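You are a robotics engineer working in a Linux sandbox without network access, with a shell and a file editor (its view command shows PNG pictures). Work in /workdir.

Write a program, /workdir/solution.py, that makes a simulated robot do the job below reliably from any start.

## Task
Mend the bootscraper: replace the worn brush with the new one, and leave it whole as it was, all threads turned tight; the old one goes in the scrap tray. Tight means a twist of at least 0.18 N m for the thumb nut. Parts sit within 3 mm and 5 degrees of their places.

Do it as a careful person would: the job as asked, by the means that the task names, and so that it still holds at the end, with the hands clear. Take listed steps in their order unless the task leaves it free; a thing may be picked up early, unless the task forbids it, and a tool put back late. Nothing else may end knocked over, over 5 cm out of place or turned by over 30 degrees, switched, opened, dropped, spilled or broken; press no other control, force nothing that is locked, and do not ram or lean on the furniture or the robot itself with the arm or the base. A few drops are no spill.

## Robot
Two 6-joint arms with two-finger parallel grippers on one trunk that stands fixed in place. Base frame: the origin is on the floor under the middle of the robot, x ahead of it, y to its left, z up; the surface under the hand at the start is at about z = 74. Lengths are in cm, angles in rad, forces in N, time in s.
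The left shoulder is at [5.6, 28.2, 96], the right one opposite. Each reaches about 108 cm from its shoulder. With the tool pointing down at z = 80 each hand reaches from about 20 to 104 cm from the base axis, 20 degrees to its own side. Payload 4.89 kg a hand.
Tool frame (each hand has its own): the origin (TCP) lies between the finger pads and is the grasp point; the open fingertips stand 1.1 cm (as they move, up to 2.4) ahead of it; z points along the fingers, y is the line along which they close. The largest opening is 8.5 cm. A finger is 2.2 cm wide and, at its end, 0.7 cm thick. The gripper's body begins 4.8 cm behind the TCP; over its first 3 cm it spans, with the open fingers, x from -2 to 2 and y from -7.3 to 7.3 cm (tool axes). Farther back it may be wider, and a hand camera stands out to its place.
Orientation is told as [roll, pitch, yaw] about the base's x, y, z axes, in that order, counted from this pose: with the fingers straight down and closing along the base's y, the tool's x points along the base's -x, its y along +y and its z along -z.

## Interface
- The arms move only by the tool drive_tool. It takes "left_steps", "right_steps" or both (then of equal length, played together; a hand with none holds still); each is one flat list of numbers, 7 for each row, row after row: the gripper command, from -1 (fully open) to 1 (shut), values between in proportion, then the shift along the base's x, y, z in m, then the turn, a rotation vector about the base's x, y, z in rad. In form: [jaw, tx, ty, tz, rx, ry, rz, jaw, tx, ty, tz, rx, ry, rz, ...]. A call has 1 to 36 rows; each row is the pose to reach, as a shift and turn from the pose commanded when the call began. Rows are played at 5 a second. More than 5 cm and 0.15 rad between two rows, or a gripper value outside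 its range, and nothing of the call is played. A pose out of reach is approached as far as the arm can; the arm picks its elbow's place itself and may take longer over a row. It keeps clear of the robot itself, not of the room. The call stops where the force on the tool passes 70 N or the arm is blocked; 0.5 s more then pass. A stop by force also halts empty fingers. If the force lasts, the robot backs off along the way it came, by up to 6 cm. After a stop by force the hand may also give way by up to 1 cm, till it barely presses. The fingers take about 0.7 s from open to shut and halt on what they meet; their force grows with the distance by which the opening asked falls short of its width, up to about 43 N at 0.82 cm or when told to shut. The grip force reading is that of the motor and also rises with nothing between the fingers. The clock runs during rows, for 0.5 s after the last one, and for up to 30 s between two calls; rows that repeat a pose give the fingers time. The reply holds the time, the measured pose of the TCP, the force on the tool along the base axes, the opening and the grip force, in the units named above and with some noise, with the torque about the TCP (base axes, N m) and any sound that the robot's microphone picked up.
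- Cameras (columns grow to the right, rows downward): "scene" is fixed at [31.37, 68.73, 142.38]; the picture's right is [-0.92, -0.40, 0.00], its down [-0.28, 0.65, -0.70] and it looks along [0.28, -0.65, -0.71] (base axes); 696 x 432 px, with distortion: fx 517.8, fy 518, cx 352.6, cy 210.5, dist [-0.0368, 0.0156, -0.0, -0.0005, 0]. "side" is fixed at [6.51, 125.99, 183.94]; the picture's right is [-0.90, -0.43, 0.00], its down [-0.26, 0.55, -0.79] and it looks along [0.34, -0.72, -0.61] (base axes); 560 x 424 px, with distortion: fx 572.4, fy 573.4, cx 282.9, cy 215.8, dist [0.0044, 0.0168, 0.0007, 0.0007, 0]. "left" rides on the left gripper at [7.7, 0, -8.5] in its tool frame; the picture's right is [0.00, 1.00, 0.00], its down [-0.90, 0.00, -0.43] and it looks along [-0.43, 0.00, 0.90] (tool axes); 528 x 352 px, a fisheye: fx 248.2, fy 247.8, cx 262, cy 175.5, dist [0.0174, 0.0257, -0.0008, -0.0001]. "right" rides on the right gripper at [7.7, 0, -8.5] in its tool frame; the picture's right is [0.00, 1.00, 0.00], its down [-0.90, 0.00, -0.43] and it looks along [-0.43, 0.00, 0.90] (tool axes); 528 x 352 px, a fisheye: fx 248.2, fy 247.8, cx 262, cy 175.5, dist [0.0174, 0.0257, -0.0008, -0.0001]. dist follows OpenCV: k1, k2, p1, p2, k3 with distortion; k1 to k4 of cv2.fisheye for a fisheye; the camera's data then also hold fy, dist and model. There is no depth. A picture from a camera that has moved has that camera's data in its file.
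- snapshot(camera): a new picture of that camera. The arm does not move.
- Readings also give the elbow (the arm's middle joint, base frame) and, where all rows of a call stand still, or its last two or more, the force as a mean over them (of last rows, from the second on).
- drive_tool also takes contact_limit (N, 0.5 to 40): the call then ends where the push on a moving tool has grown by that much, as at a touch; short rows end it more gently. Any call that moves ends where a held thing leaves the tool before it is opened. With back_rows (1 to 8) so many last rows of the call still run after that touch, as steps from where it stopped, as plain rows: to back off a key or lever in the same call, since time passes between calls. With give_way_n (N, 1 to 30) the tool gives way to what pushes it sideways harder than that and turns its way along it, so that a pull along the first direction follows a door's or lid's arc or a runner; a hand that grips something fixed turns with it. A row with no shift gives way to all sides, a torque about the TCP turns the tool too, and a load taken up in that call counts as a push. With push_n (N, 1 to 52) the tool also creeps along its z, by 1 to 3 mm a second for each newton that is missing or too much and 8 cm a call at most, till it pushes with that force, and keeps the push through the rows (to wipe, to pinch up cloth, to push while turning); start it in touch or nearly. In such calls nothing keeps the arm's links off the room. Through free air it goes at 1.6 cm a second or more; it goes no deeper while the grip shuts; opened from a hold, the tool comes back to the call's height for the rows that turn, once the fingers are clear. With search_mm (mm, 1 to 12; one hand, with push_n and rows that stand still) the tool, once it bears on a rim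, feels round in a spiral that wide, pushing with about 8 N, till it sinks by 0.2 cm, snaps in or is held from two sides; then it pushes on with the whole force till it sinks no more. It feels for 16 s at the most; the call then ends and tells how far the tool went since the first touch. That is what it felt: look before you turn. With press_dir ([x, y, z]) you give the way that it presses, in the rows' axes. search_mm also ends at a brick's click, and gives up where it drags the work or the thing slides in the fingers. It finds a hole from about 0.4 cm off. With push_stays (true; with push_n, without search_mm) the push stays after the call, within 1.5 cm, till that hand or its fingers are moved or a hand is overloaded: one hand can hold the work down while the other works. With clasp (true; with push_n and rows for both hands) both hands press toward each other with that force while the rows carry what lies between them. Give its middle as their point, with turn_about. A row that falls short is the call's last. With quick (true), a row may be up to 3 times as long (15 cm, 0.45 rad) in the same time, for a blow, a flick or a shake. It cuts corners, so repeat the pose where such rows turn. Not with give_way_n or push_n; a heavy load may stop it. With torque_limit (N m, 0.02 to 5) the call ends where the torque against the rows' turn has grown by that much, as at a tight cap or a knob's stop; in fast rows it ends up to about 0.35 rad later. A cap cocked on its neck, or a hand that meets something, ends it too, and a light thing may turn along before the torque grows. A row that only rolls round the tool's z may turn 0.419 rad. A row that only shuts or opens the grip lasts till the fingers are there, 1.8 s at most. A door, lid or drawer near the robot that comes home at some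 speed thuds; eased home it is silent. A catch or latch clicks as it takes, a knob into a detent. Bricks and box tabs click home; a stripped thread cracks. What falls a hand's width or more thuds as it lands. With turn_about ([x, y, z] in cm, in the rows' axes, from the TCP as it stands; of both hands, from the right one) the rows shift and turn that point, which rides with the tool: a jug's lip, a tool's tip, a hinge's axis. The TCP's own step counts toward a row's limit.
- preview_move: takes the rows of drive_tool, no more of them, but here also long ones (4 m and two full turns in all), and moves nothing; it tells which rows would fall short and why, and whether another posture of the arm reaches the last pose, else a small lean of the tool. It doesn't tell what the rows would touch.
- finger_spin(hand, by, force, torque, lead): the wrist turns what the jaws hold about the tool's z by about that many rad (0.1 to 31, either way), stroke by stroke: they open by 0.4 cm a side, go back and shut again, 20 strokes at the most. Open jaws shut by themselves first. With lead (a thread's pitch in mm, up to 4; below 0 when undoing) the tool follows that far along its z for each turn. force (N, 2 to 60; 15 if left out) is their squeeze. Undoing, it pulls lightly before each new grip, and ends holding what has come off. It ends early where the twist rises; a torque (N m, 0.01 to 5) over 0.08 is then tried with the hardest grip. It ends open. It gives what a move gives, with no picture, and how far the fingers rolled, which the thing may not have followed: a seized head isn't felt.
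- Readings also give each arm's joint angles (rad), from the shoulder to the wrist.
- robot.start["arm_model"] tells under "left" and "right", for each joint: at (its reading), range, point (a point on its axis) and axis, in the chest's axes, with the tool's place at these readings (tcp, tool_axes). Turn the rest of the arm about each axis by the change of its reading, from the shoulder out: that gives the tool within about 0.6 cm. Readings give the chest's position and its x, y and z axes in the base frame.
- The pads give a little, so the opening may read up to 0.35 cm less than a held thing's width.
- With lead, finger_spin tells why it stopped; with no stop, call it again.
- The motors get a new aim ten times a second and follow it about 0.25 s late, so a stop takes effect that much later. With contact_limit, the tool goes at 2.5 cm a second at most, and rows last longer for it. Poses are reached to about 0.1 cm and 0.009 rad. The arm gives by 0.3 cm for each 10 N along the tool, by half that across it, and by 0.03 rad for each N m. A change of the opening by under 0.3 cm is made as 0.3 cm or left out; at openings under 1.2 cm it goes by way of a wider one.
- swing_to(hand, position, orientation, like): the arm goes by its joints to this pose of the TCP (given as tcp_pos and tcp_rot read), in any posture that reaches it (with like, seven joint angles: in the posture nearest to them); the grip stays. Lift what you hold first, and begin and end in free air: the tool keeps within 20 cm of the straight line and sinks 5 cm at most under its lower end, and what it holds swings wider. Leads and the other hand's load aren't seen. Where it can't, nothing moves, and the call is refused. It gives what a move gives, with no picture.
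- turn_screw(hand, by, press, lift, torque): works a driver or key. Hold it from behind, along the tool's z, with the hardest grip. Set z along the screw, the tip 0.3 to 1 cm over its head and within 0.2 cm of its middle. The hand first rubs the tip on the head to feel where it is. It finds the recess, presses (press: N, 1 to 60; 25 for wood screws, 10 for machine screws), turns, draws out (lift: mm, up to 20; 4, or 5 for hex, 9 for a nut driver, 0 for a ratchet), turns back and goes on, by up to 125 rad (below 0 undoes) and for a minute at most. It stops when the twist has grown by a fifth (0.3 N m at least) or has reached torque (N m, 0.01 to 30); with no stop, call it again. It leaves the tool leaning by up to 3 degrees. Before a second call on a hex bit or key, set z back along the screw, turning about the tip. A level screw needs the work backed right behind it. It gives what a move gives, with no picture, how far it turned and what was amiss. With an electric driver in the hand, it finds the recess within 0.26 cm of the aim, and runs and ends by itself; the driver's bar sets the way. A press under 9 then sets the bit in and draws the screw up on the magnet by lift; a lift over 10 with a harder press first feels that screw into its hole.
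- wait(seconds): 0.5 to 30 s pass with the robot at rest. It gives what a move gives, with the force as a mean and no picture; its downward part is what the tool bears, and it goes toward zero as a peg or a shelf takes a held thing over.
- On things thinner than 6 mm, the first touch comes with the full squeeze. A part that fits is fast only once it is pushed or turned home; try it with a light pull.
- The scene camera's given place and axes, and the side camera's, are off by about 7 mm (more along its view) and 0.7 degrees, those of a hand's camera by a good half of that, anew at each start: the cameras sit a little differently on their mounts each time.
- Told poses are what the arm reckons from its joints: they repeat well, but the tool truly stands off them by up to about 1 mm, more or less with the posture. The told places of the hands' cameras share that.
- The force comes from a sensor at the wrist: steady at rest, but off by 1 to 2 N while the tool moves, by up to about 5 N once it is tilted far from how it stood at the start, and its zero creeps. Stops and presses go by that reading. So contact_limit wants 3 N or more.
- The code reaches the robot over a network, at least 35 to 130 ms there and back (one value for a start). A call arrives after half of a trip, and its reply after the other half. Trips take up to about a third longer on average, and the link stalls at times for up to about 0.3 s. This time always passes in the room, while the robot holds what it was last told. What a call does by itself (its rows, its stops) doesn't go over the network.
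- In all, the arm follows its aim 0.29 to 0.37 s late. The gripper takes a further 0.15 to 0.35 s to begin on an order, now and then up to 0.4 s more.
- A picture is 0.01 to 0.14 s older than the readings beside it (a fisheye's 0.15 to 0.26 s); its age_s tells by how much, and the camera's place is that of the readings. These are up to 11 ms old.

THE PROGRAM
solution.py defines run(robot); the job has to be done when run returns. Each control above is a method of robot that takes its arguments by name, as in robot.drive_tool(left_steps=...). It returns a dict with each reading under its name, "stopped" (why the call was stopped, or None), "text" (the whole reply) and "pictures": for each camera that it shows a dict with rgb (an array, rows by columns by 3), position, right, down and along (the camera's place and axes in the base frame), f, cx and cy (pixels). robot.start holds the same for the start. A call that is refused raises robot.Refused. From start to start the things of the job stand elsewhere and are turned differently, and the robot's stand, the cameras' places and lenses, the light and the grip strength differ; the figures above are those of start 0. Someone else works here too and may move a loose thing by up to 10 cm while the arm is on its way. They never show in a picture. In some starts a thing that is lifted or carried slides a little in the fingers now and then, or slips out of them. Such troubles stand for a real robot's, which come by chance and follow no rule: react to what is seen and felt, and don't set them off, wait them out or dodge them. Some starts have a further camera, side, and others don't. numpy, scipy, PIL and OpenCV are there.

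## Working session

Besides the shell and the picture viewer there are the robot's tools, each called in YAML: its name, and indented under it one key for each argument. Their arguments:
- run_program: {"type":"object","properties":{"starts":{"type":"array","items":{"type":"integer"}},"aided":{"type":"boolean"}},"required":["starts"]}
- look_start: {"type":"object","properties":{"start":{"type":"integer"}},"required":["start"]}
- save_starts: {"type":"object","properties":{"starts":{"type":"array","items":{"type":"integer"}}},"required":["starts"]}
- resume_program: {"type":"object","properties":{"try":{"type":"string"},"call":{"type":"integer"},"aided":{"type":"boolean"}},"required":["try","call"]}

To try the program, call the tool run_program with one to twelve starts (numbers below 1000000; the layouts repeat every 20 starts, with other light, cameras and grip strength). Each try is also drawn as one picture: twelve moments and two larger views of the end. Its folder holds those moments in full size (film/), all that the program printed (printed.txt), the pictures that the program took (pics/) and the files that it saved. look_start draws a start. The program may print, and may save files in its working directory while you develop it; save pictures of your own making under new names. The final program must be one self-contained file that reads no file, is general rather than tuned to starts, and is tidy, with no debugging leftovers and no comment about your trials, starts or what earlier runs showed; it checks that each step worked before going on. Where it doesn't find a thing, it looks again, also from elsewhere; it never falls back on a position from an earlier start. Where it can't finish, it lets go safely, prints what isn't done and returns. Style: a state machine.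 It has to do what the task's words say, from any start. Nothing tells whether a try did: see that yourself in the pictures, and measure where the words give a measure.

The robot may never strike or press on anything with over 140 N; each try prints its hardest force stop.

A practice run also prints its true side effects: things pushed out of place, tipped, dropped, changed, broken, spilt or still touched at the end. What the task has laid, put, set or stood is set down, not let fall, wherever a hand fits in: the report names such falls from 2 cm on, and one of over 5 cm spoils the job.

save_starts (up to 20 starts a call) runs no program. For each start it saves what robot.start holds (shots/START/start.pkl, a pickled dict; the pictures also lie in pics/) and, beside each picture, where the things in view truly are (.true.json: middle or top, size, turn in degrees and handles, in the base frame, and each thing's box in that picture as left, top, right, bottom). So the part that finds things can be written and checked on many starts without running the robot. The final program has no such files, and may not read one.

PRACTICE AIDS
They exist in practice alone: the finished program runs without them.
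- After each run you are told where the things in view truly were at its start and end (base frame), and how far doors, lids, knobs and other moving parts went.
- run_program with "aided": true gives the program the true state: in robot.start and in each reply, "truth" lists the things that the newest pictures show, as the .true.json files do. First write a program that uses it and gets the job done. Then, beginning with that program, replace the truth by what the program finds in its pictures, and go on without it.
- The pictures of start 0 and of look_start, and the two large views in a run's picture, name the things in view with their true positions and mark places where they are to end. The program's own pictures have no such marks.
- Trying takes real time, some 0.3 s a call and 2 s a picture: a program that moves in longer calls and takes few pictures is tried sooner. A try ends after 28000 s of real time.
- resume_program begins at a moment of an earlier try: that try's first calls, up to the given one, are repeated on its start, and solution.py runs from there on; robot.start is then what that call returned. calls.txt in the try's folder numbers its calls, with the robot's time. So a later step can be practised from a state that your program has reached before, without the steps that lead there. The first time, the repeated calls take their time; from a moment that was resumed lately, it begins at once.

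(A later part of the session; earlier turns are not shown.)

```bash
cd /workdir && cat src/10_base.py src/20_vision.py
```

```text
"""Mend the bootscraper: swap its worn brush for the new one.

A state machine. The hand cameras find the parts by their colours and
outlines, and calibrate their own mounts on the scraper's board. Every state
checks its result and names the next state. Lengths are in cm, angles in rad.
"""
from collections import Counter, namedtuple
from itertools import cycle
from operator import attrgetter

import cv2
import numpy as np
from scipy.optimize import least_squares
from scipy.spatial.transform import Rotation

# The kit's measures.
TABLE_Z = 74.0
MAT = 0.6
BOARD_LENGTH, BOARD_WIDTH, BOARD_HEIGHT, BOARD_BEVEL = 30.0, 18.0, 2.0, 0.17
WALL_END, WALL_INSIDE, WALL_OUTSIDE, WALL_HEIGHT = 6.3, 4.6, 8.6, 8.5
HOLE_AT, HOLE_RADIUS = 11.5, 0.475
STUD_HEIGHT, PIN_HEIGHT = 2.7, 1.4
BRUSH_LENGTH, BRUSH_WIDTH, BRUSH_BACK = 26.0, 4.0, 1.6
BRISTLE_END, BRISTLE_HEIGHT = 7.0, 2.4
NUT_RADIUS, NUT_BORE, NUT_HEIGHT = 1.38, 0.45, 1.6
TRAY_LENGTH, TRAY_WIDTH, TRAY_HEIGHT, TRAY_FLOOR = 29.0, 10.5, 2.6, 0.4
THREAD_PITCH_MM = 1.25

# The robot's measures.
TOOL_DOWN = np.diag([-1.0, 1.0, -1.0])
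FULL_OPENING = 8.51
WRIST_ABOVE, WRIST_BEHIND, WRIST_ASIDE = 24.2, 10.0, 13.3
ARM_STRETCH, WRIST_RANGE = 80.8, 2.9

UP = np.array([0.0, 0.0, 1.0])


def wrap(angle):
    return (angle + np.pi) % (2 * np.pi) - np.pi


def heading(yaw):
    return np.array([np.cos(yaw), np.sin(yaw), 0.0])


def turn(angles):
    """The rotation matrix of [roll, pitch, yaw]."""
    return Rotation.from_euler("xyz", angles).as_matrix()


def ramp(value, zero, one):
    return np.clip((value - zero) / (one - zero), 0.0, 1.0)


def at_height(point, z):
    return np.array([point[0], point[1], z])


def apart(a, b):
    """The distance between two points, seen from above."""
    return float(np.hypot(a[0] - b[0], a[1] - b[1]))


def fingertip(opening):
    """How far the fingertips stand ahead of the TCP."""
    return float(np.interp(opening, [0, 2.9, 4.25, 5.9, 8.5],
                           [2.37, 2.34, 2.18, 1.88, 1.05]))


class Pose:
    """A place and an orientation: of a hand, its TCP; of a thing, the middle of its top face."""

    def __init__(self, origin, yaw=0.0, pitch=0.0, roll=0.0):
        self.origin = np.array(origin, float)
        self.yaw, self.pitch, self.roll = float(yaw), float(pitch), float(roll)
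        self.axes = turn([roll, pitch, yaw])

    @classmethod
    def from_vector(cls, v):
        return cls(v[:3], v[5], v[4], v[3])

    @classmethod
    def from_axes(cls, origin, axes):
        return cls.from_vector([*origin, *Rotation.from_matrix(axes).as_euler("xyz")])

    @property
    def vector(self):
        return np.array([*self.origin, self.roll, self.pitch, self.yaw])

    @property
    def tilt(self):
        return float(np.arccos(np.clip(self.axes[2, 2], -1, 1)))

    @property
    def inverse(self):
        return Pose.from_axes(self.to_own([0, 0, 0]), self.axes.T)

    def __matmul__(self, inner):
        """The pose that inner describes in this pose's own frame."""
        return Pose.from_axes(self.to_base(inner.origin), self.axes @ inner.axes)

    def raised(self, height):
        return Pose(self.origin + height * UP, self.yaw, self.pitch, self.roll)

    def levelled(self, z=None):
        return Pose(self.origin if z is None else at_height(self.origin, z), self.yaw)

    def to_base(self, points):
        return self.origin + np.asarray(points, float) @ self.axes.T

    def to_own(self, points):
        return (np.asarray(points, float) - self.origin) @ self.axes

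    def reversed(self):
        """The same place, counted from the other end."""
        return Pose(self.origin, wrap(self.yaw + np.pi), -self.pitch, -self.roll)

    def facing(self, yaw):
        """This pose or its reverse, whichever points more nearly along yaw."""
        return self if np.cos(self.yaw - yaw) >= 0 else self.reversed()


def leaning(roll):
    """A brush that is rolled about its length, seen from a flat one with the same middle line and lowest point."""
    rolled = Pose([0, 0, 0], roll=roll)
    sag = np.abs(rolled.axes[2]) @ [0, BRUSH_WIDTH / 2, BRUSH_BACK / 2]
    return Pose((sag - BRUSH_BACK) * UP, roll=roll) @ Pose(BRUSH_BACK / 2 * UP)


def unrolled(brush):
    return brush @ leaning(brush.roll).inverse


def path_through(poses, step, turn_step=0.12):
    """The poses after the first, with as many between them as such steps need."""
    path = []
    for start, end in zip(poses, poses[1:]):
        change = end.vector - start.vector
        count = int(max(np.linalg.norm(change[:3]) / step, np.linalg.norm(change[3:]) / turn_step)) + 1
        path += [Pose.from_vector(start.vector + change * (k + 1) / count) for k in range(count)]
    return path
# ---------------------------------------------------------------- pictures

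def box_points(x, y, z):
    """Points all over a box, given as three (low, high) ranges."""
    axes = [np.linspace(low, high, 5) for low, high in (x, y, z)]
    return np.stack(np.meshgrid(*axes), -1).reshape(-1, 3)


def gripper_boxes(opening):
    """Boxes round the fingers and the palm, in the tool frame."""
    tip, gap = fingertip(opening), opening / 2
    boxes = [box_points((-2.0, 2.0), (-4.0, 4.0), (-9.0, -4.8))]
    for side in (np.array([1, 1, 1]), np.array([1, -1, 1])):
        boxes += [side * box_points((-1.1, 1.1), (gap, gap + 0.8), (tip - 3.8, tip)),
                  side * box_points((-1.9, 1.9), (gap, gap + 2.8), (tip - 5.5, tip - 3.6)),
                  side * box_points((-1.9, 1.9), (gap / 2, 7.3), (-6.0, tip - 5.5))]
    return boxes


def hand_points(opening):
    """Points all over the gripper, in the frame of the hand's pose."""
    return np.vstack(gripper_boxes(opening)) @ TOOL_DOWN


def wall_boxes(frame):
    """Boxes round the two upright side brushes, in the base frame."""
    return [frame.to_base(box_points((-WALL_END, WALL_END),
                                     (side * WALL_INSIDE, side * WALL_OUTSIDE),
                                     (0.0, WALL_HEIGHT))) for side in (1, -1)]


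def told_pose(picture):
    axes = np.array([picture[k] for k in ("right", "down", "along")], float).T
    return np.array(picture["position"], float), Rotation.from_matrix(axes).as_matrix()


class Camera:
    """What is known of one camera: its colour cast, its seat on the hand and that seat's error."""

    def __init__(self, picture, tool=None):
        self.mount = np.zeros(6)
        self.mat_colour = None
        if tool is not None:
            place, axes = told_pose(picture)
            self.seat, self.seat_axes = tool.to_own(place), tool.axes.T @ axes

    @property
    def calibrated(self):
        return bool(self.mount.any())


class View:
    """One picture. For a hand camera, tool is the hand's pose and opening its opening."""

    def __init__(self, picture, camera, tool=None, opening=None):
        self.picture, self.camera, self.tool = picture, camera, tool
        self.rgb = np.asarray(picture["rgb"], np.float32)
        if tool is None:
            self.told_place, self.told_axes = told_pose(picture)
        else:
            self.told_place, self.told_axes = tool.to_base(camera.seat), tool.axes @ camera.seat_axes
        self.fisheye = picture.get("model") == "fisheye"
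        height, width = self.rgb.shape[:2]
        self.clear = np.zeros((height, width), np.float32)
        self.clear[2:-2, 2:-2] = 1
        if self.fisheye:
            rows, columns = np.mgrid[:height, :width]
            self.clear[np.hypot(columns - width / 2, rows - height / 2) > 0.52 * width] = 0
        if tool is not None:
            self.clear *= self.unhidden([tool.to_base(box @ TOOL_DOWN)
                                         for box in gripper_boxes(opening)], 8)
        self.colours = self._classify()

    def place(self, mount=None):
        mount = self.camera.mount if mount is None else mount
        return self.told_place + self.told_axes @ mount[:3]

    def along_sight(self, pose, rise):
        """The pose, raised along the line of sight to it."""
        sight = self.place() - pose.origin
        return Pose(pose.origin + sight * rise / sight[2], pose.yaw, pose.pitch, pose.roll)

    def project(self, points, mount=None):
        """The pixels of points in the base frame."""
        mount = self.camera.mount if mount is None else mount
        axes = self.told_axes @ Rotation.from_rotvec(mount[3:]).as_matrix()
        x, y, z = np.moveaxis((points - self.place(mount)) @ axes, -1, 0)
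        pic = self.picture
        k = pic.get("dist", np.zeros(5))
        if self.fisheye:
            radius = np.hypot(x, y) + 1e-9
            angle = np.arctan2(radius, z)
            scale = angle * np.polyval([k[3], k[2], k[1], k[0], 1], angle ** 2) / radius
            x, y = x * scale, y * scale
        else:
            x, y = (np.clip(c / np.maximum(z, 1e-3), -1.5, 1.5) for c in (x, y))
            r2 = x * x + y * y
            scale = np.polyval([k[4], k[1], k[0], 1], r2)
            x, y = (x * scale + 2 * k[2] * x * y + k[3] * (r2 + 2 * x * x),
                    y * scale + 2 * k[3] * x * y + k[2] * (r2 + 2 * y * y))
        return np.stack([pic["f"] * x + pic["cx"], pic.get("fy", pic["f"]) * y + pic["cy"]], -1)

    def unhidden(self, boxes, margin):
        """A mask that is 0 where the boxes show, widened by margin pixels."""
        mask = np.ones(self.rgb.shape[:2], np.uint8)
        for box in boxes:
            hull = cv2.convexHull(np.clip(self.project(box), -2000, 2000).astype(np.int32))
            cv2.fillConvexPoly(mask, hull, 0)
            cv2.polylines(mask, [hull], True, 0, 2 * margin)
        return mask.astype(np.float32)

    def hues(self, shade):
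        """The picture as two hue channels and its brightness, which counts by shade."""
        return self.rgb @ np.float32([[1.5, 0, shade], [-1.5, 0.9, shade], [0, -0.9, shade]])

    def _classify(self):
        """For each colour of the kit, how well each pixel has it; the mat sets the white point."""
        logs = np.log(cv2.GaussianBlur(self.rgb, (0, 0), 1.0) + 8)
        redness, yellowness = logs[..., 0] - logs[..., 1], logs[..., 1] - logs[..., 2]
        usable = (logs[..., 1] > np.log(58)) & (yellowness > -0.12) & (yellowness < 0.24)
        green = usable & (redness < -0.02) & (self.clear > 0)
        if green.sum() > 1500:
            green &= redness < np.percentile(redness[green], 20) + 0.05
            self.camera.mat_colour = np.median(logs[green], 0)
        mat = self.camera.mat_colour
        if mat is None:
            mat = np.log([115.0, 135.0, 122.0])
        a = redness - (mat[0] - mat[1])
        b = yellowness - (mat[1] - mat[2])
        light = logs[..., 1] - mat[1]
        warm = ramp(a, 0.26, 0.34) * ramp(a, 0.75, 0.6) * ramp(b, 0.04, 0.11) * ramp(b, 0.52, 0.4)
        grey = ramp(a, 0.08, 0.16) * ramp(a, 0.42, 0.32) * ramp(np.abs(b), 0.18, 0.1)
        yellow = ramp(b, 0.38, 0.55) * ramp(a, 0.8, 0.6)
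        glare = ramp(self.rgb[..., :2].min(-1), 228, 245)
        return {"red": ramp(a - b, 0.36, 0.55) * ramp(a, 0.4, 0.55),
                "warm": warm,
                "wood": np.maximum(warm * ramp(light, -0.05, 0.2), 0.7 * glare),
                "yellow": yellow,
                "brass": np.maximum(yellow, glare),
                "grey": grey * ramp(light, -1.1, -0.8) * ramp(light, 0.45, 0.25),
                "dark": grey * ramp(light, 0.05, -0.35)}


def sample(image, pixels):
    """The image's values at an array of pixels, 0 outside it."""
    pixels = np.asarray(pixels, np.float32)
    grid = pixels.reshape(len(pixels), -1, 2)
    values = cv2.remap(image, grid[..., 0].copy(), grid[..., 1].copy(), cv2.INTER_LINEAR)
    return values.reshape(pixels.shape[:-1] + image.shape[2:])


# ------------------------------------------------- finding things by colour
# A pattern is a list of patches: (colour, height over the top face, points).
# A colour with "not " before it must be missing there.

UNSEEN = 0.35


def grid(us, vs):
    return np.array([(u, v) for u in us for v in vs], float)


def ring(radius, count):
    angles = np.arange(count) * 2 * np.pi / count
    return radius * np.stack([np.cos(angles), np.sin(angles)], -1)


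def both_ends(colour, height, points):
    return [(colour, height, points), (colour, height, -points)]


def brush_pattern(bristles, back):
    return [(bristles, 2.0, grid((-6, -4, -2, 0, 2, 4, 6), (-0.9, 0.9))),
            *both_ends("not " + bristles, 2.0, grid((-5, -2.5, 0, 2.5, 5), (3.4,))),
            *both_ends(back, 0.0, grid((9.5, 10.4, 12.4), (-1.2, 1.2))),
            ("not " + back, 0.0, np.vstack([grid((-12, -10, 10, 12), (-3.2, 3.2)),
                                            grid((-14, 14), (-1, 0, 1))]))]


FRAME_PATTERN = [*both_ends("red", 7.9, grid((-5, -2.5, 0, 2.5, 5), (5.8,))),
                 *both_ends("warm", 0.0, grid((10, 12, 14.2), (-8.2, -4, 4, 8.2))),
                 ("not warm", 0.0, np.vstack([grid((-16, 16), (-7, -3, 3, 7)),
                                              grid((-14, -11, 11, 14), (-10, 10))]))]
TRAY_PATTERN = [*both_ends("yellow", -0.5, grid((2, 6, 10, 13.6), (-4.3, -3.2, 3.2, 4.3))),
                *both_ends("not yellow", -0.5, grid((-12, -6, 0, 6, 12), (6.6,))),
                *both_ends("not yellow", -0.5, grid((15.8,), (-3, 0, 3)))]
NEW_BRUSH_PATTERN = brush_pattern("red", "wood")
WORN_BRUSH_PATTERN = brush_pattern("dark", "grey")
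NUT_PATTERN = [("brass", 0.0, ring(0.95, 10)),
               *both_ends("not brass", 0.0, ring(2.3, 12)[:6])]


def colour_at(views, colour, points):
    """How well the points (rows, columns, 3) show a colour, over all views that see them."""
    total, weight = 0.01 * UNSEEN, 0.01
    for view in views:
        pixels = view.project(points)
        seen = sample(view.clear, pixels)
        value = sample(view.colours[colour.split()[-1]].astype(np.float32), pixels)
        total = total + seen * (1 - value if colour.startswith("not ") else value)
        weight = weight + seen
    return (total / weight).astype(np.float32)


def match(views, pattern, pose):
    """How well the pattern shows at this pose, from 0 to 1."""
    parts = [colour_at(views, colour, pose.to_base([[(*p, height) for p in points]])).mean()
             for colour, height, points in pattern]
    return float(np.prod(parts) ** (1 / len(parts)))


def search(views, pattern, middle, reach, yaws=np.arange(0, np.pi, np.pi / 60), cell=0.4):
    """The level pose within reach of middle at which the pattern shows best, and its match."""
    inner = int(reach / cell)
    border = int(max(np.linalg.norm(p, axis=1).max() for _, _, p in pattern) / cell) + 2
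    offsets = np.arange(-inner - border, inner + border + 1) * cell
    plane = np.stack([*np.meshgrid(offsets, offsets, indexing="ij"),
                      np.zeros((len(offsets),) * 2)], -1) + middle
    maps = {key: cv2.GaussianBlur(colour_at(views, key[0], plane + key[1] * UP), (0, 0), 0.6)
            for key in {patch[:2] for patch in pattern}}
    size, best, best_pose = 2 * inner + 1, -1.0, None
    for yaw in yaws:
        score = np.ones((size, size), np.float32)
        for colour, height, points in pattern:
            cells = np.rint(points @ turn([0, 0, yaw])[:2, :2].T / cell).astype(int) + border
            score *= sum(maps[colour, height][i:i + size, j:j + size] for i, j in cells) / len(cells)
        score = cv2.GaussianBlur(score, (0, 0), 0.8)
        i, j = np.unravel_index(score.argmax(), score.shape)
        if score[i, j] > best:
            best, best_pose = score[i, j], Pose(plane[i + border, j + border], yaw)
    return best_pose, match(views, pattern, best_pose)


# ------------------------------------------------ measuring things by edges
# An outline is an array of rows [point, outward direction] in the thing's own frame.

def straight_edge(start, end, outward, spacing):
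    count = int(np.hypot(*np.subtract(end, start)) / spacing) + 1
    return np.array([(*p, 0, *outward, 0) for p in np.linspace(start, end, count)], float)


def round_edge(middle, radius, count, outward):
    return np.array([(*(middle + radius * d), 0, *(outward * d), 0) for d in ring(1, count)])


def end_outline(length, width, start, corner, spacing):
    """The end of a rectangle's outline, from start on along x and without its corners."""
    x, y = length / 2, width / 2
    return np.vstack([straight_edge((x, corner - y), (x, y - corner), (1, 0), spacing),
                      straight_edge((start, y), (x - corner, y), (0, 1), spacing),
                      straight_edge((start, -y), (x - corner, -y), (0, -1), spacing)])


def with_other_end(outline):
    return np.vstack([outline, outline * [-1, -1, 1, -1, -1, 1]])


BOARD_OUTLINE = (with_other_end(end_outline(BOARD_LENGTH, BOARD_WIDTH, 7.0, 0.8, 0.4))
                 - [0, 0, BOARD_BEVEL, 0, 0, 0])
TRAY_OUTLINE = with_other_end(end_outline(TRAY_LENGTH, TRAY_WIDTH, 0.5, 1.5, 0.8))
# One end of a brush, about the middle of its hole, with the upper and the lower edges of its back.
END_EDGES = np.vstack([straight_edge((-1.5, -1.65), (-1.5, 1.65), (-1, 0), 0.18),
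                       straight_edge((-1.15, 2), (3.0, 2), (0, 1), 0.17),
                       straight_edge((-1.15, -2), (3.0, -2), (0, -1), 0.17)])
HOLE_OUTLINE = round_edge((0, 0), HOLE_RADIUS, 28, -1)
END_OUTLINE = np.vstack([HOLE_OUTLINE, END_EDGES, END_EDGES - [0, 0, BRUSH_BACK, 0, 0, 0]])
END_FACE = np.array([(u, v, 0) for u, v in grid(np.arange(-1, 2.6, 0.35), np.linspace(-1.5, 1.5, 9))
                     if np.hypot(u, v) > 1.0])
HOLE_SHIFTS = np.array([(u, v, 0) for u, v in grid(np.arange(-2, 2, 0.08), np.arange(-1.2, 1.2, 0.08))])
NUT_OUTLINE = np.vstack([round_edge((0, 0), NUT_RADIUS, 40, 1),
                         round_edge((0, 0), NUT_BORE, 20, -1)])


def find_edges(view, hues, mask, outline, pose, mount, span):
    """Look across the outline for colour steps, up to span cm away.

    Gives the outline's points, the pixels of their steps, the directions
    across them, their weights, and how many points were in view.
    """
    points, outward = pose.to_base(outline[:, :3]), outline[:, 3:] @ pose.axes.T
    pixels = view.project(points, mount)
    along = view.project(points + 0.05 * np.cross(pose.axes[:, 2], outward), mount) - pixels
    along /= np.linalg.norm(along, axis=1, keepdims=True) + 1e-9
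    across = along[:, ::-1] * [1, -1]
    to_camera = view.place(mount) - points
    distance = np.linalg.norm(to_camera, axis=1)
    spans = np.maximum(span * view.picture["f"] / distance, 1.5)
    steps = np.arange(-np.ceil(spans.max()) - 4, np.ceil(spans.max()) + 4.1, 0.5)
    lines = pixels[:, None] + steps[:, None] * across[:, None]
    profile = sum(sample(hues, lines + shift * along[:, None]) for shift in (-1, 0, 1)) / 3
    profile = cv2.GaussianBlur(profile, (9, 1), 1.2)
    slope = np.linalg.norm(np.gradient(profile, 0.5, axis=1), axis=2)
    peak = np.zeros_like(slope, bool)
    peak[:, 1:-1] = (slope[:, 1:-1] >= slope[:, :-2]) & (slope[:, 1:-1] > slope[:, 2:])
    merit = slope * peak * (np.abs(steps) <= spans[:, None]) * np.exp(-(steps / spans[:, None]) ** 2)
    rows, best = np.arange(len(points)), np.clip(merit.argmax(1), 1, len(steps) - 2)
    before, top, after = (slope[rows, best + k] for k in (-1, 0, 1))
    shift = steps[best] + 0.25 * (before - after) / np.minimum(before - 2 * top + after, -1e-6)
    # Where a side face shows, so does its lower edge; with a second step so close, either counts less.
    side_shows = np.sum(to_camera * outward, axis=1) > 0
    in_view = (sample(mask, pixels) > 0.99) & (side_shows | (outline[:, 2] > -1))
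    found = in_view & (merit[rows, best] > 0) & (top > 3)
    weight = ramp(top, 0, 12) * np.where(side_shows, 0.4, 1.0)
    steps_at = pixels + shift[:, None] * across
    return outline[found, :3], steps_at[found], across[found], weight[found], int(in_view.sum())


# How far a fit may stray from its guess: along and about the thing's own axes.
FLAT = (3.0, 3.0, 1e-3, 1e-4, 1e-4, 0.3)
UPRIGHT = (3.0, 3.0, 3.0, 0.02, 0.02, 1e-4)
LYING = (1.0, 1.0, 2.0, 0.02, 0.02, 0.05)
ALIGNED = (1.0, 1.0, 1.0, 0.02, 0.01, 0.005)
HELD = (1.0, 0.3, 0.5, 0.003, 0.1, 0.003)
MOUNT_SLACK = (0.4, 0.4, 0.4, 0.008, 0.008, 0.008)

Fit = namedtuple("Fit", "share pose mount")
SHARE = attrgetter("share")


def fit(views, outline, guess, slack, spans=(0.7, 0.35, 0.15, 0.08), boxes=(), calibrate=False, shade=0.1):
    """Lay the outline on the views' edges; with calibrate, fit their camera's mount too.

    With little shade, shadows make weak edges, but so do the edges between a thing's own faces.
    The fit's share tells how much of the visible outline lies on an edge.
    """
    images = [(view, view.hues(shade), view.clear * view.unhidden(boxes, 3)) for view in views]
    scales = np.r_[slack, MOUNT_SLACK if calibrate else ()]
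    state = np.zeros(len(scales))

    def unpack(x):
        return guess @ Pose.from_vector(x), x[6:] if calibrate else None

    def misses(x):
        pose, mount = unpack(x)
        return np.concatenate([
            np.sum((view.project(pose.to_base(points), mount) - pixels) * across, axis=1)
            for view, (points, pixels, across, _, _) in zip(views, edges)])

    def costs(x):
        miss = misses(x)
        softened = np.sign(miss) * softness * np.sqrt(np.log1p((miss / softness) ** 2))
        return np.r_[softened * weights / 0.5, x / scales]

    for span in spans:
        edges = [find_edges(*image, outline, *unpack(state), span) for image in images]
        weights = np.concatenate([e[3] for e in edges])
        if len(weights) < 12:
            return Fit(0.0, guess, None)
        softness = max(0.5, 4 * span)
        state = least_squares(costs, state, x_scale=scales, max_nfev=12).x
    return Fit(float(np.sum(np.abs(misses(state)) < 1.0) / sum(e[4] for e in edges)), *unpack(state))


def best_fit(view, outline, guesses, slack, **options):
    """The best of the fits that begin at these guesses; an earlier one wins a close contest."""
    best = None
    for guess in guesses:
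        found = fit([view], outline, guess, slack, **options)
        if best is None or found.share > best.share + 0.03:
            best = found
        if best.share > 0.93:
            break
    return best


def hole_contrast(view, pose, shifts):
    """For each shift of a brush's end, how much its hole's rim stands out from the plain face round it."""
    slopes = np.gradient(cv2.GaussianBlur(view.hues(0.4), (0, 0), 1.0), axis=(0, 1))
    slope = np.linalg.norm(np.concatenate(slopes, -1), axis=-1)
    rim, face = (sample(slope, view.project(pose.to_base(shifts[:, None] + points)))
                 for points in (HOLE_OUTLINE[:, :3], END_FACE))
    return np.median(rim, axis=1) / (np.percentile(face, 80, axis=1) + 0.5)


def fit_from_hole(view, guess, slack):
    """Fit a brush's end beginning from its hole, which no shadow resembles; dim edges count by their brightness."""
    hole = guess @ Pose(HOLE_SHIFTS[hole_contrast(view, guess, HOLE_SHIFTS).argmax()])
    guesses = [view.along_sight(hole, rise * slack[2]) for rise in (0, 0.5, -0.5, 1, -1, 1.5, -1.5, 2)]
    return best_fit(view, END_OUTLINE, guesses, slack, spans=(0.15, 0.08, 0.06), shade=0.7)


def fit_end(view, guesses, slack):
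    """The pose of the hole in a brush's end, or None. The guesses are flat, but a fallen brush may be rolled."""
    found = best_fit(view, END_OUTLINE, guesses, slack, spans=(0.45, 0.22, 0.11, 0.06), shade=0.25)
    if found.share < 0.93:
        found = max(found, fit_from_hole(view, guesses[0], slack), key=SHARE)
    if found.share < 0.85:
        free_roll = (*slack[:3], 0.1, *slack[4:])
        rolled = max((fit_from_hole(view, guesses[0] @ leaning(roll), free_roll)
                      for roll in (0.25, -0.25, 0.55, -0.55, 0.85, -0.85)), key=SHARE)
        if rolled.share > found.share + 0.08:
            found = rolled
    if found.share > 0.65 and hole_contrast(view, found.pose, np.zeros((1, 3)))[0] > 1.25:
        return found.pose
    return None
```

```bash
cd /workdir && cat src/30_arm.py
```

```text
# ---------------------------------------------------------------- the arms

TRAVEL_Z = 89.5     # empty fingers pass over the side brushes
CLOSE_Z = 91.5      # the scraper's board fills the picture
LOOK_Z = 99.0       # a whole brush is in the picture
HIGH_Z = 106.0      # over all that stands on the table


class Setback(Exception):
    """A step didn't work."""


class Arm:
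    """One arm with its gripper and camera.

    Its aim is the pose last commanded, from which each call counts its rows.
    Its load is the width of what it holds, or None.
    """

    def __init__(self, robot, name):
        self.robot, self.name, self.readings = robot, name, robot.start
        self.shoulder = np.add(robot.start["chest position"], robot.start["arm_model"][name]["point"][0])
        self.side = np.sign(self.shoulder[1])
        self.jaw, self.load, self.aim, self.home = -1.0, None, self.pose, self.pose
        self.camera = Camera(robot.start["pictures"][name], self.pose)

    def read(self, reading):
        return np.array(self.readings[f"{self.name}_{reading}"], float)

    @property
    def pose(self):
        return self.unwound(Pose.from_vector([*self.read("tcp_pos"), *self.read("tcp_rot")]))

    @property
    def opening(self):
        return float(self.read("gripper_width"))

    # What the arm can reach

    def bearing(self, point):
        """The hand's yaw at this point with the wrist in the middle of its range."""
        x, y = (point - self.shoulder)[:2]
        return np.arctan2(y, x) + self.side * np.arcsin(min(1.0, WRIST_ASIDE / np.hypot(x, y)))

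    def unwound(self, pose):
        """The pose with its yaw counted as the wrist has to turn to it."""
        bearing = self.bearing(pose.origin)
        return Pose(pose.origin, bearing + wrap(pose.yaw - bearing), pose.pitch, pose.roll)

    def nearest_reachable(self, pose, spare=0.0):
        rise = pose.origin[2] + WRIST_ABOVE - self.shoulder[2]
        ahead = WRIST_BEHIND + np.sqrt(max((ARM_STRETCH - spare) ** 2 - rise ** 2, 0.0))
        share = min(1.0, np.hypot(ahead, WRIST_ASIDE) / apart(pose.origin, self.shoulder))
        origin = at_height(self.shoulder + share * (pose.origin - self.shoulder), pose.origin[2])
        bearing = self.bearing(origin)
        yaw = bearing + np.clip(wrap(pose.yaw - bearing), -WRIST_RANGE, WRIST_RANGE)
        return Pose(origin, yaw, pose.pitch, pose.roll)

    def reaches(self, pose):
        return np.allclose(self.nearest_reachable(pose).vector, self.unwound(pose).vector)

    # Moving

    def take_readings(self, reply, aim=None):
        """Keep a reply's readings; without an aim that still holds, the pose stands in for it."""
        self.readings = reply
        self.aim = aim if aim is not None and not reply["stopped"] else self.pose
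        if self.load is not None and (self.opening < self.load - 0.7 or "left the tool" in str(reply["stopped"])):
            self.load = None
            raise Setback(f"the {self.name} hand lost what it held")
        return reply["stopped"]

    def drive(self, poses, **options):
        """Play one row for each pose. Gives why the call was stopped, or None."""
        steps = []
        for pose in poses:
            rotation = Rotation.from_matrix(pose.axes @ self.aim.axes.T).as_rotvec()
            steps += [self.jaw, *(pose.origin - self.aim.origin) / 100, *rotation]
        reply = self.robot.drive_tool(**{f"{self.name}_steps": [float(s) for s in steps]}, **options)
        return self.take_readings(reply, poses[-1])

    def feel_way(self, *poses, step, limit=None):
        """Go straight through the poses; tells whether something stopped the hand on the way."""
        path = path_through([self.aim, *map(self.unwound, poses)], step)
        path.append(path[-1])
        options = {} if limit is None else {"contact_limit": limit}
        for rows in np.array_split(np.array(path), len(path) // 24 + 1):
            if self.drive(list(rows), **options):
                return True
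            if np.linalg.norm(self.pose.origin - self.aim.origin) > 1.0:
                self.aim = self.pose
                raise Setback(f"the {self.name} hand fell short")
        return False

    def move(self, *poses, step=4.0, limit=None):
        if self.feel_way(*poses, step=step, limit=limit):
            raise Setback(f"the {self.name} hand met something")

    def rise(self, z):
        if self.aim.origin[2] < z - 0.1:
            above = Pose(at_height(self.aim.origin, z), self.aim.yaw, self.aim.pitch, self.aim.roll)
            self.move(self.nearest_reachable(above), step=3.0)

    def travel(self, pose, opening):
        """Take the empty hand up, over and down to a pose, and set its opening on the way."""
        self.rise(TRAVEL_Z)
        self.jaw = max(-1.0, 1 - 2 * opening / FULL_OPENING)
        self.move(self.nearest_reachable(pose.levelled(max(pose.origin[2], TRAVEL_Z)), 1.0))
        if pose.origin[2] < TRAVEL_Z:
            self.move(pose, step=1.0, limit=6)

    def park(self):
        place = Pose([self.shoulder[0] + 44, self.shoulder[1], HIGH_Z])
        if apart(self.aim.origin, place.origin) > 2:
            self.rise(LOOK_Z)
            self.move(place)

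    def go_home(self):
        self.travel(self.home, FULL_OPENING)

    def settle(self):
        """Let the hand come to rest, and learn from where it rests what its aim is."""
        aim = self.aim
        self.take_readings(self.robot.wait(seconds=0.5), aim)
        self.aim = Pose.from_vector(aim.vector + 0.3 * (self.pose.vector - aim.vector))

    def true_up(self, pose):
        """Reach a pose with an exact yaw. The wrist ignores small turns, so it swings out and back."""
        self.move(pose, step=1.0)
        for _ in range(4):
            if abs(wrap(self.pose.yaw - pose.yaw)) < 0.002:
                return
            self.drive([self.aim @ Pose([0, 0, 0], 0.028)])
            self.drive([self.unwound(pose)])
            self.settle()

    # Gripping and looking

    def open(self, opening):
        self.jaw, self.load = max(-1.0, 1 - 2 * opening / FULL_OPENING), None
        self.drive([self.aim] * 3)

    def grip(self, width):
        """Shut on a thing of this width."""
        self.jaw = 1.0
        self.drive([self.aim] * 3)
        if not -0.5 < self.opening - width < 0.4:
            self.open(width + 1.5)
            raise Setback(f"the {self.name} hand didn't get its grip")
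        self.load = self.opening

    def let_go(self):
        """Set down what the hand holds, on whatever is under it, and ease the fingers."""
        if self.load is not None:
            self.feel_way(self.aim.raised(TABLE_Z + 2.0 - self.aim.origin[2]), step=0.2, limit=4)
        if self.jaw == 1.0:
            self.open(self.opening + 1.5)

    def spin(self, **options):
        """Turn a nut with the fingers. Gives why they stopped."""
        self.load = None
        return self.take_readings(self.robot.finger_spin(hand=self.name, **options)) or ""

    def look(self):
        self.settle()
        picture = self.robot.snapshot(camera=self.name)["pictures"][self.name]
        return View(picture, self.camera, self.pose, self.opening)

    def look_at(self, pose, z=LOOK_Z):
        """A view from above along this pose's yaw."""
        self.travel(Pose(at_height(pose.origin - 4 * heading(pose.yaw), z), pose.yaw), FULL_OPENING)
        return self.look()
```

```bash
cd /workdir && sed -n 1,300p src/40_task.py
```

```text
# ----------------------------------------------------------------- the job

MAT_Z = TABLE_Z + MAT
BOARD_Z = MAT_Z + BOARD_HEIGHT
CARRY_Z = BOARD_Z + STUD_HEIGHT + 1.0 + BRUSH_BACK      # a brush or the nut passes over the stud
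OVER_WALLS_Z = BOARD_Z + WALL_HEIGHT + 2.0 + BRUSH_BACK
ON_THREAD_Z = BOARD_Z + STUD_HEIGHT - 0.18 + NUT_HEIGHT  # a nut below this has the stud's tip in its bore
KIT_SPREAD = 24.0                                       # farther beside the scraper stands the leaflet

# Places in the tray's frame and in the scraper's, whose x points to the stud.
IN_TRAY = Pose([0, 0, TRAY_FLOOR - TRAY_HEIGHT + BRUSH_BACK])
SEAT = Pose([0, 0, BRUSH_BACK], np.pi)
NUT_SEAT = Pose([HOLE_AT, 0, BRUSH_BACK + NUT_HEIGHT], np.pi)
BRUSH_REST = Pose([23.0, 0, BRUSH_BACK - BOARD_HEIGHT], np.pi / 2)
NUT_RESTS = [Pose([12.3, side * 6.2, NUT_HEIGHT], np.pi) for side in (1, -1)]

# How things lie in the hand; a brush is held by its near end and points away from the camera.
BRUSH_HOLDS, BRUSH_OPENING = [Pose([u, 0, -0.9]) for u in (8.8, 10.3, 11.8)], 5.6
NUT_HOLD, NUT_OPENING = Pose([0, 0, -1.0]), 4.2
NEAR_HOLE, FAR_HOLE, FAR_END = (Pose([u, 0, 0]) for u in (-HOLE_AT, HOLE_AT, BRUSH_LENGTH / 2))
HOLES = np.array([NEAR_HOLE.origin, FAR_HOLE.origin])
UNDERSIDE = np.array([(u, v, -BRUSH_BACK) for u in np.linspace(-13, 13, 27) for v in (-2, 2)])

TWIST, PROOF_TWIST = 0.35, 0.25                         # N m: applied, and checked; 0.18 is asked for
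VISITS_ALLOWED = 12


class Thing:
    """How a thing looks, at about what height, and where it was last seen."""

    def __init__(self, name, pattern, z, measure, outline=None):
        self.name, self.pattern, self.z, self.measure, self.outline = name, pattern, z, measure, outline
        self.pose = None


class Job:
    """The state machine. Each state is a method that returns the next one.

    The states named look_at_... judge how far the work has come, and so check
    the steps before them. After a setback the hands set down what they hold,
    and the work goes on from the last of these states.
    """

    def __init__(self, robot):
        self.robot = robot
        self.fitter, self.remover = Arm(robot, "right"), Arm(robot, "left")
        self.scraper = Thing("scraper", FRAME_PATTERN, BOARD_Z, self.measure_flat, BOARD_OUTLINE)
        self.tray = Thing("tray", TRAY_PATTERN, MAT_Z + TRAY_HEIGHT, self.measure_flat, TRAY_OUTLINE)
        self.worn = Thing("worn brush", WORN_BRUSH_PATTERN, MAT_Z + BRUSH_BACK + 1.0, self.measure_brush)
        self.new = Thing("new brush", NEW_BRUSH_PATTERN, MAT_Z + BRUSH_BACK + 1.0, self.measure_brush)
        self.nut = Thing("nut", NUT_PATTERN, BOARD_Z + NUT_HEIGHT, self.measure_nut)
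        self.hold = None
        self.swings = cycle((0.0, 0.008, -0.008, 0.016, -0.016))
        self.to_do = {self.worn: "the worn brush isn't in the tray",
                      self.new: "the new brush isn't fitted",
                      self.nut: "the nut isn't tightened on the new brush"}

    def run(self):
        state = checkpoint = self.survey
        visits = Counter()
        while state is not None and visits[state] < VISITS_ALLOWED:
            visits[state] += 1
            if state.__name__.startswith("look_at"):
                checkpoint = state
            try:
                state = state()
            except (Setback, self.robot.Refused) as setback:
                print(f"{state.__name__}: {setback}")
                self.with_both_arms(Arm.let_go)
                state = checkpoint
        for action in (Arm.let_go, Arm.park, Arm.go_home):
            self.with_both_arms(action)
        print("Not done: " + "; ".join(self.to_do.values()) if self.to_do else
              f"Done. The nut bears a twist of {PROOF_TWIST} N m without turning.")

    def with_both_arms(self, action):
        for arm in (self.fitter, self.remover):
            try:
                action(arm)
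            except (Setback, self.robot.Refused) as setback:
                print(f"{action.__name__}: {setback}")

    # States: getting to know the place

    def survey(self):
        """Find the scraper roughly in the first pictures."""
        pictures, middle = self.robot.start["pictures"], np.array([65.0, 0.0, BOARD_Z])
        hands = [View(pictures[arm.name], arm.camera, arm.pose, arm.opening)
                 for arm in (self.fitter, self.remover)]
        scene = [View(pictures["scene"], Camera(pictures["scene"]))]
        pose, _ = max((search(views, FRAME_PATTERN, middle, 45, cell=0.5) for views in (hands, scene)),
                      key=lambda found: found[1])
        self.scraper.pose = pose.facing(-np.pi / 2)
        return self.look_at_scraper

    def look_at_scraper(self):
        """Calibrate the cameras; the hand at the nut's end of the scraper is to be the fitter."""
        for arm in (self.remover, self.fitter):
            if not arm.camera.calibrated:
                self.calibrate(arm)
        for _ in range(2):
            seat = self.frame @ NUT_SEAT
            self.remover.park()
            if search([self.fitter.look_at(seat)], NUT_PATTERN, seat.origin, 1.5, [0], 0.15)[1] > 0.7:
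                self.nut.pose, self.worn.pose = seat, self.frame @ SEAT
                return self.look_at_nut_to_remove
            self.scraper.pose, self.fitter, self.remover = self.frame.reversed(), self.remover, self.fitter
        self.find(self.fitter, self.scraper)
        raise Setback("the nut doesn't show on either end")

    # States: taking the nut off

    def look_at_nut_to_remove(self):
        self.track_frame(self.fitter, self.find(self.fitter, self.nut))
        u, v, _ = self.frame.to_own(self.nut.pose.origin)
        if self.nut_on_stud():
            return self.unscrew_nut
        if abs(v) < 4.6 and abs(u) < BOARD_LENGTH / 2:
            self.straddle_nut()
            return self.lay_nut_aside
        return self.look_at_worn_brush

    def unscrew_nut(self):
        arm = self.fitter
        self.straddle_nut()
        for _ in range(4):
            if "come off" in arm.spin(by=-25.0, lead=-THREAD_PITCH_MM, force=25, torque=1.0):
                return self.lay_nut_aside
        arm.open(NUT_OPENING)
        return self.look_at_nut_to_remove

    def lay_nut_aside(self):
        arm = self.fitter
        rest = min((self.frame @ rest for rest in NUT_RESTS), key=lambda p: apart(p.origin, arm.shoulder))
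        arm.grip(2 * NUT_RADIUS)
        self.carry_nut(rest)
        self.set_down(arm, self.nut, rest, NUT_OPENING)
        return self.look_at_nut_to_remove

    # States: scrapping the worn brush

    def look_at_worn_brush(self):
        arm = self.remover
        self.find(arm, self.tray)
        view = self.find(arm, self.worn)
        if self.in_tray(self.worn.pose):
            self.to_do.pop(self.worn, None)
            return self.look_at_new_brush
        self.track_frame(arm, view)
        return self.scrap_worn_brush

    def scrap_worn_brush(self):
        arm = self.remover
        self.tray.pose = self.tray.pose.facing(self.handy_yaw(arm))
        self.pick_brush(arm, self.worn)
        self.bring_over(arm, self.worn, self.tray, IN_TRAY)
        self.set_down(arm, self.worn, self.tray.pose @ IN_TRAY, BRUSH_OPENING)
        return self.look_at_worn_brush

    # States: fitting the new brush

    def look_at_new_brush(self):
        self.locate_frame(self.fitter)
        self.find(self.fitter, self.new)
        if self.is_seated(self.new.pose):
            self.to_do.pop(self.new, None)
            return self.look_at_nut_to_fit
        return self.fit_new_brush

    def fit_new_brush(self):
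        """Each time that the far hole has missed the pin, the brush is swung another way about the stud."""
        arm = self.fitter
        self.pick_brush(arm, self.new)
        if abs(self.new.pose.roll) > 0.08:
            return self.lay_new_brush_flat
        self.bring_over(arm, self.new, self.scraper, SEAT)
        seat = self.thread_on_stud(arm) @ NEAR_HOLE @ Pose([0, 0, 0], next(self.swings)) @ FAR_HOLE
        arm.true_up(seat.raised(PIN_HEIGHT + 0.4) @ self.hold.inverse)
        self.set_down(arm, self.new, seat, BRUSH_OPENING)
        return self.look_at_new_brush

    def lay_new_brush_flat(self):
        """A brush that is held askew goes onto the mat, turned back far enough to settle there."""
        arm = self.fitter
        rest = (self.frame @ BRUSH_REST).facing(self.handy_yaw(arm))
        self.carry_brush(arm, self.new, rest)
        self.set_down(arm, self.new, rest @ Pose([0, 0, 0], roll=-self.new.pose.roll / 2), BRUSH_OPENING)
        return self.look_at_new_brush

    # States: putting the nut back

    def look_at_nut_to_fit(self):
        self.track_frame(self.fitter, self.find(self.fitter, self.nut))
        self.straddle_nut()
        if self.nut_on_stud():
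            return self.tighten_nut
        return self.start_nut if apart(self.hold.origin, NUT_HOLD.origin) < 0.1 else self.lay_nut_aside

    def start_nut(self):
        """Press the nut onto the stud, and feel round for the stud if it doesn't sink."""
        arm, seat = self.fitter, self.frame @ NUT_SEAT
        arm.grip(2 * NUT_RADIUS)
        self.carry_nut(seat)
        arm.feel_way(seat.raised(0.3) @ self.hold.inverse, step=0.15, limit=3)
        for feeling_round in ({}, {"search_mm": 3}):
            stop = arm.drive([arm.aim] * 10, push_n=8, **feeling_round) or ""
            arm.aim, self.nut.pose = arm.pose, arm.pose @ self.hold
            if "sank" in stop or self.nut.pose.origin[2] < ON_THREAD_Z:
                return self.tighten_nut
        return self.lay_nut_aside

    def tighten_nut(self):
        for _ in range(4):
            if self.fitter.spin(by=25.0, lead=THREAD_PITCH_MM, force=20, torque=TWIST):
                break
        self.fitter.open(NUT_OPENING)
        return self.check_nut

    def check_nut(self):
        self.nut.pose = self.frame @ NUT_SEAT
        self.straddle_nut()
        if not self.bears_twist(self.fitter):
            raise Setback("the nut still turns")
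        if self.nut.pose.origin[2] > (self.frame @ NUT_SEAT).origin[2] + 0.3:
            return self.unscrew_nut
        del self.to_do[self.nut]
        return None

    # Finding things

    @property
    def frame(self):
        return self.scraper.pose

    def inward_yaw(self, arm):
        """The direction along the scraper from this hand's end to its middle."""
        return self.frame.reversed().yaw if arm is self.fitter else self.frame.yaw

    def handy_yaw(self, arm):
        """Midway between pointing away from the robot and pointing into the scraper."""
        return self.inward_yaw(arm) + arm.side * np.pi / 4

    def lookouts(self, arm, thing):
        """Where to look for a thing, from what height and how far around: where it was, then all over."""
        place = thing.pose
        if place is None:
            place = Pose(self.frame.origin - 27 * heading(self.inward_yaw(arm)), self.frame.yaw + np.pi / 2)
        else:
            yield place.facing(self.handy_yaw(arm)), LOOK_Z, 3
        yield place.facing(self.handy_yaw(arm)), LOOK_Z, 24
        yield Pose(place.origin, place.yaw + np.pi / 2).facing(self.handy_yaw(arm)), HIGH_Z, 24
        for x, y in ((55, 30), (75, 30), (75, 0), (55, 0), (55, -20)):
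            yield Pose([x, arm.side * y, TABLE_Z]), HIGH_Z, 24

    def find(self, arm, thing):
        """Search for a thing's colours and measure its pose. Gives the view that shows it."""
        (self.remover if arm is self.fitter else self.fitter).park()
        options = dict(yaws=[self.inward_yaw(arm)], cell=0.2) if thing is self.nut else {}
        for lookout, z, reach in self.lookouts(arm, thing):
            view = arm.look_at(lookout, z)
            pose, score = search([view], thing.pattern, at_height(lookout.origin, thing.z), reach, **options)
            astray = thing is not self.scraper and abs(self.frame.to_own(pose.origin)[1]) > KIT_SPREAD
            if astray or score < (0.7 if reach < 10 else 0.55):
                continue
            if z != LOOK_Z or apart(pose.origin, lookout.origin) > 2.5 or abs(np.sin(pose.yaw - lookout.yaw)) > 0.3:
                view = arm.look_at(pose.facing(self.handy_yaw(arm)))
                pose, _ = search([view], thing.pattern, pose.origin, 8, **options)
            pose = thing.measure(thing, view, pose, arm)
            if pose is not None:
                thing.pose = pose if thing.pose is None else pose.facing(thing.pose.yaw)
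                return view
        raise Setback(f"the {thing.name} wasn't found")

    def measure_flat(self, thing, view, guess, arm):
        """The pose of the scraper or the tray, or None."""
        guesses = [guess @ Pose([shift, 0, 0]) for shift in (0, -0.8, 0.8)]
        found = best_fit(view, thing.outline, guesses, FLAT, calibrate=not arm.camera.calibrated,
                         boxes=wall_boxes(guess if thing is self.scraper else self.frame))
        return found.pose if found.share > 0.65 else None

    def measure_nut(self, nut, view, guess, arm):
        """The nut's pose, or None. From afar its height is unsure, so it is taken to lie on what is there."""
        for z, length, width in ((BOARD_Z + BRUSH_BACK, BRUSH_LENGTH, BRUSH_WIDTH),
                                 (BOARD_Z, BOARD_LENGTH, BOARD_WIDTH), (MAT_Z, np.inf, np.inf)):
            guess = view.along_sight(guess, z + NUT_HEIGHT - guess.origin[2])
            if np.all(np.abs(self.frame.to_own(guess.origin)[:2]) < (length / 2, width / 2)):
                break
        guesses = [guess @ Pose([*shift, 0]) for shift in np.vstack([[0, 0], ring(0.5, 6)])]
        found = best_fit(view, NUT_OUTLINE, guesses, FLAT, spans=(0.4, 0.2, 0.1))
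        return found.pose if found.share > 0.65 else None

    def measure_brush(self, brush, view, guess, arm):
        """A brush's pose from a closer look at each of its ends, or None."""
        guess = guess.facing(self.handy_yaw(arm))
        close = arm.look_at(guess, TRAVEL_Z)
        near = fit_end(close, [close.along_sight(guess @ NEAR_HOLE @ Pose([shift, 0, 0]), rise)
                               for rise in (0, 2.5) for shift in (0, -0.5, 0.5, -1, 1, -1.5, 1.5)], LYING)
        if near is None:
            return None
        end = unrolled(near).levelled() @ FAR_HOLE @ FAR_HOLE
```

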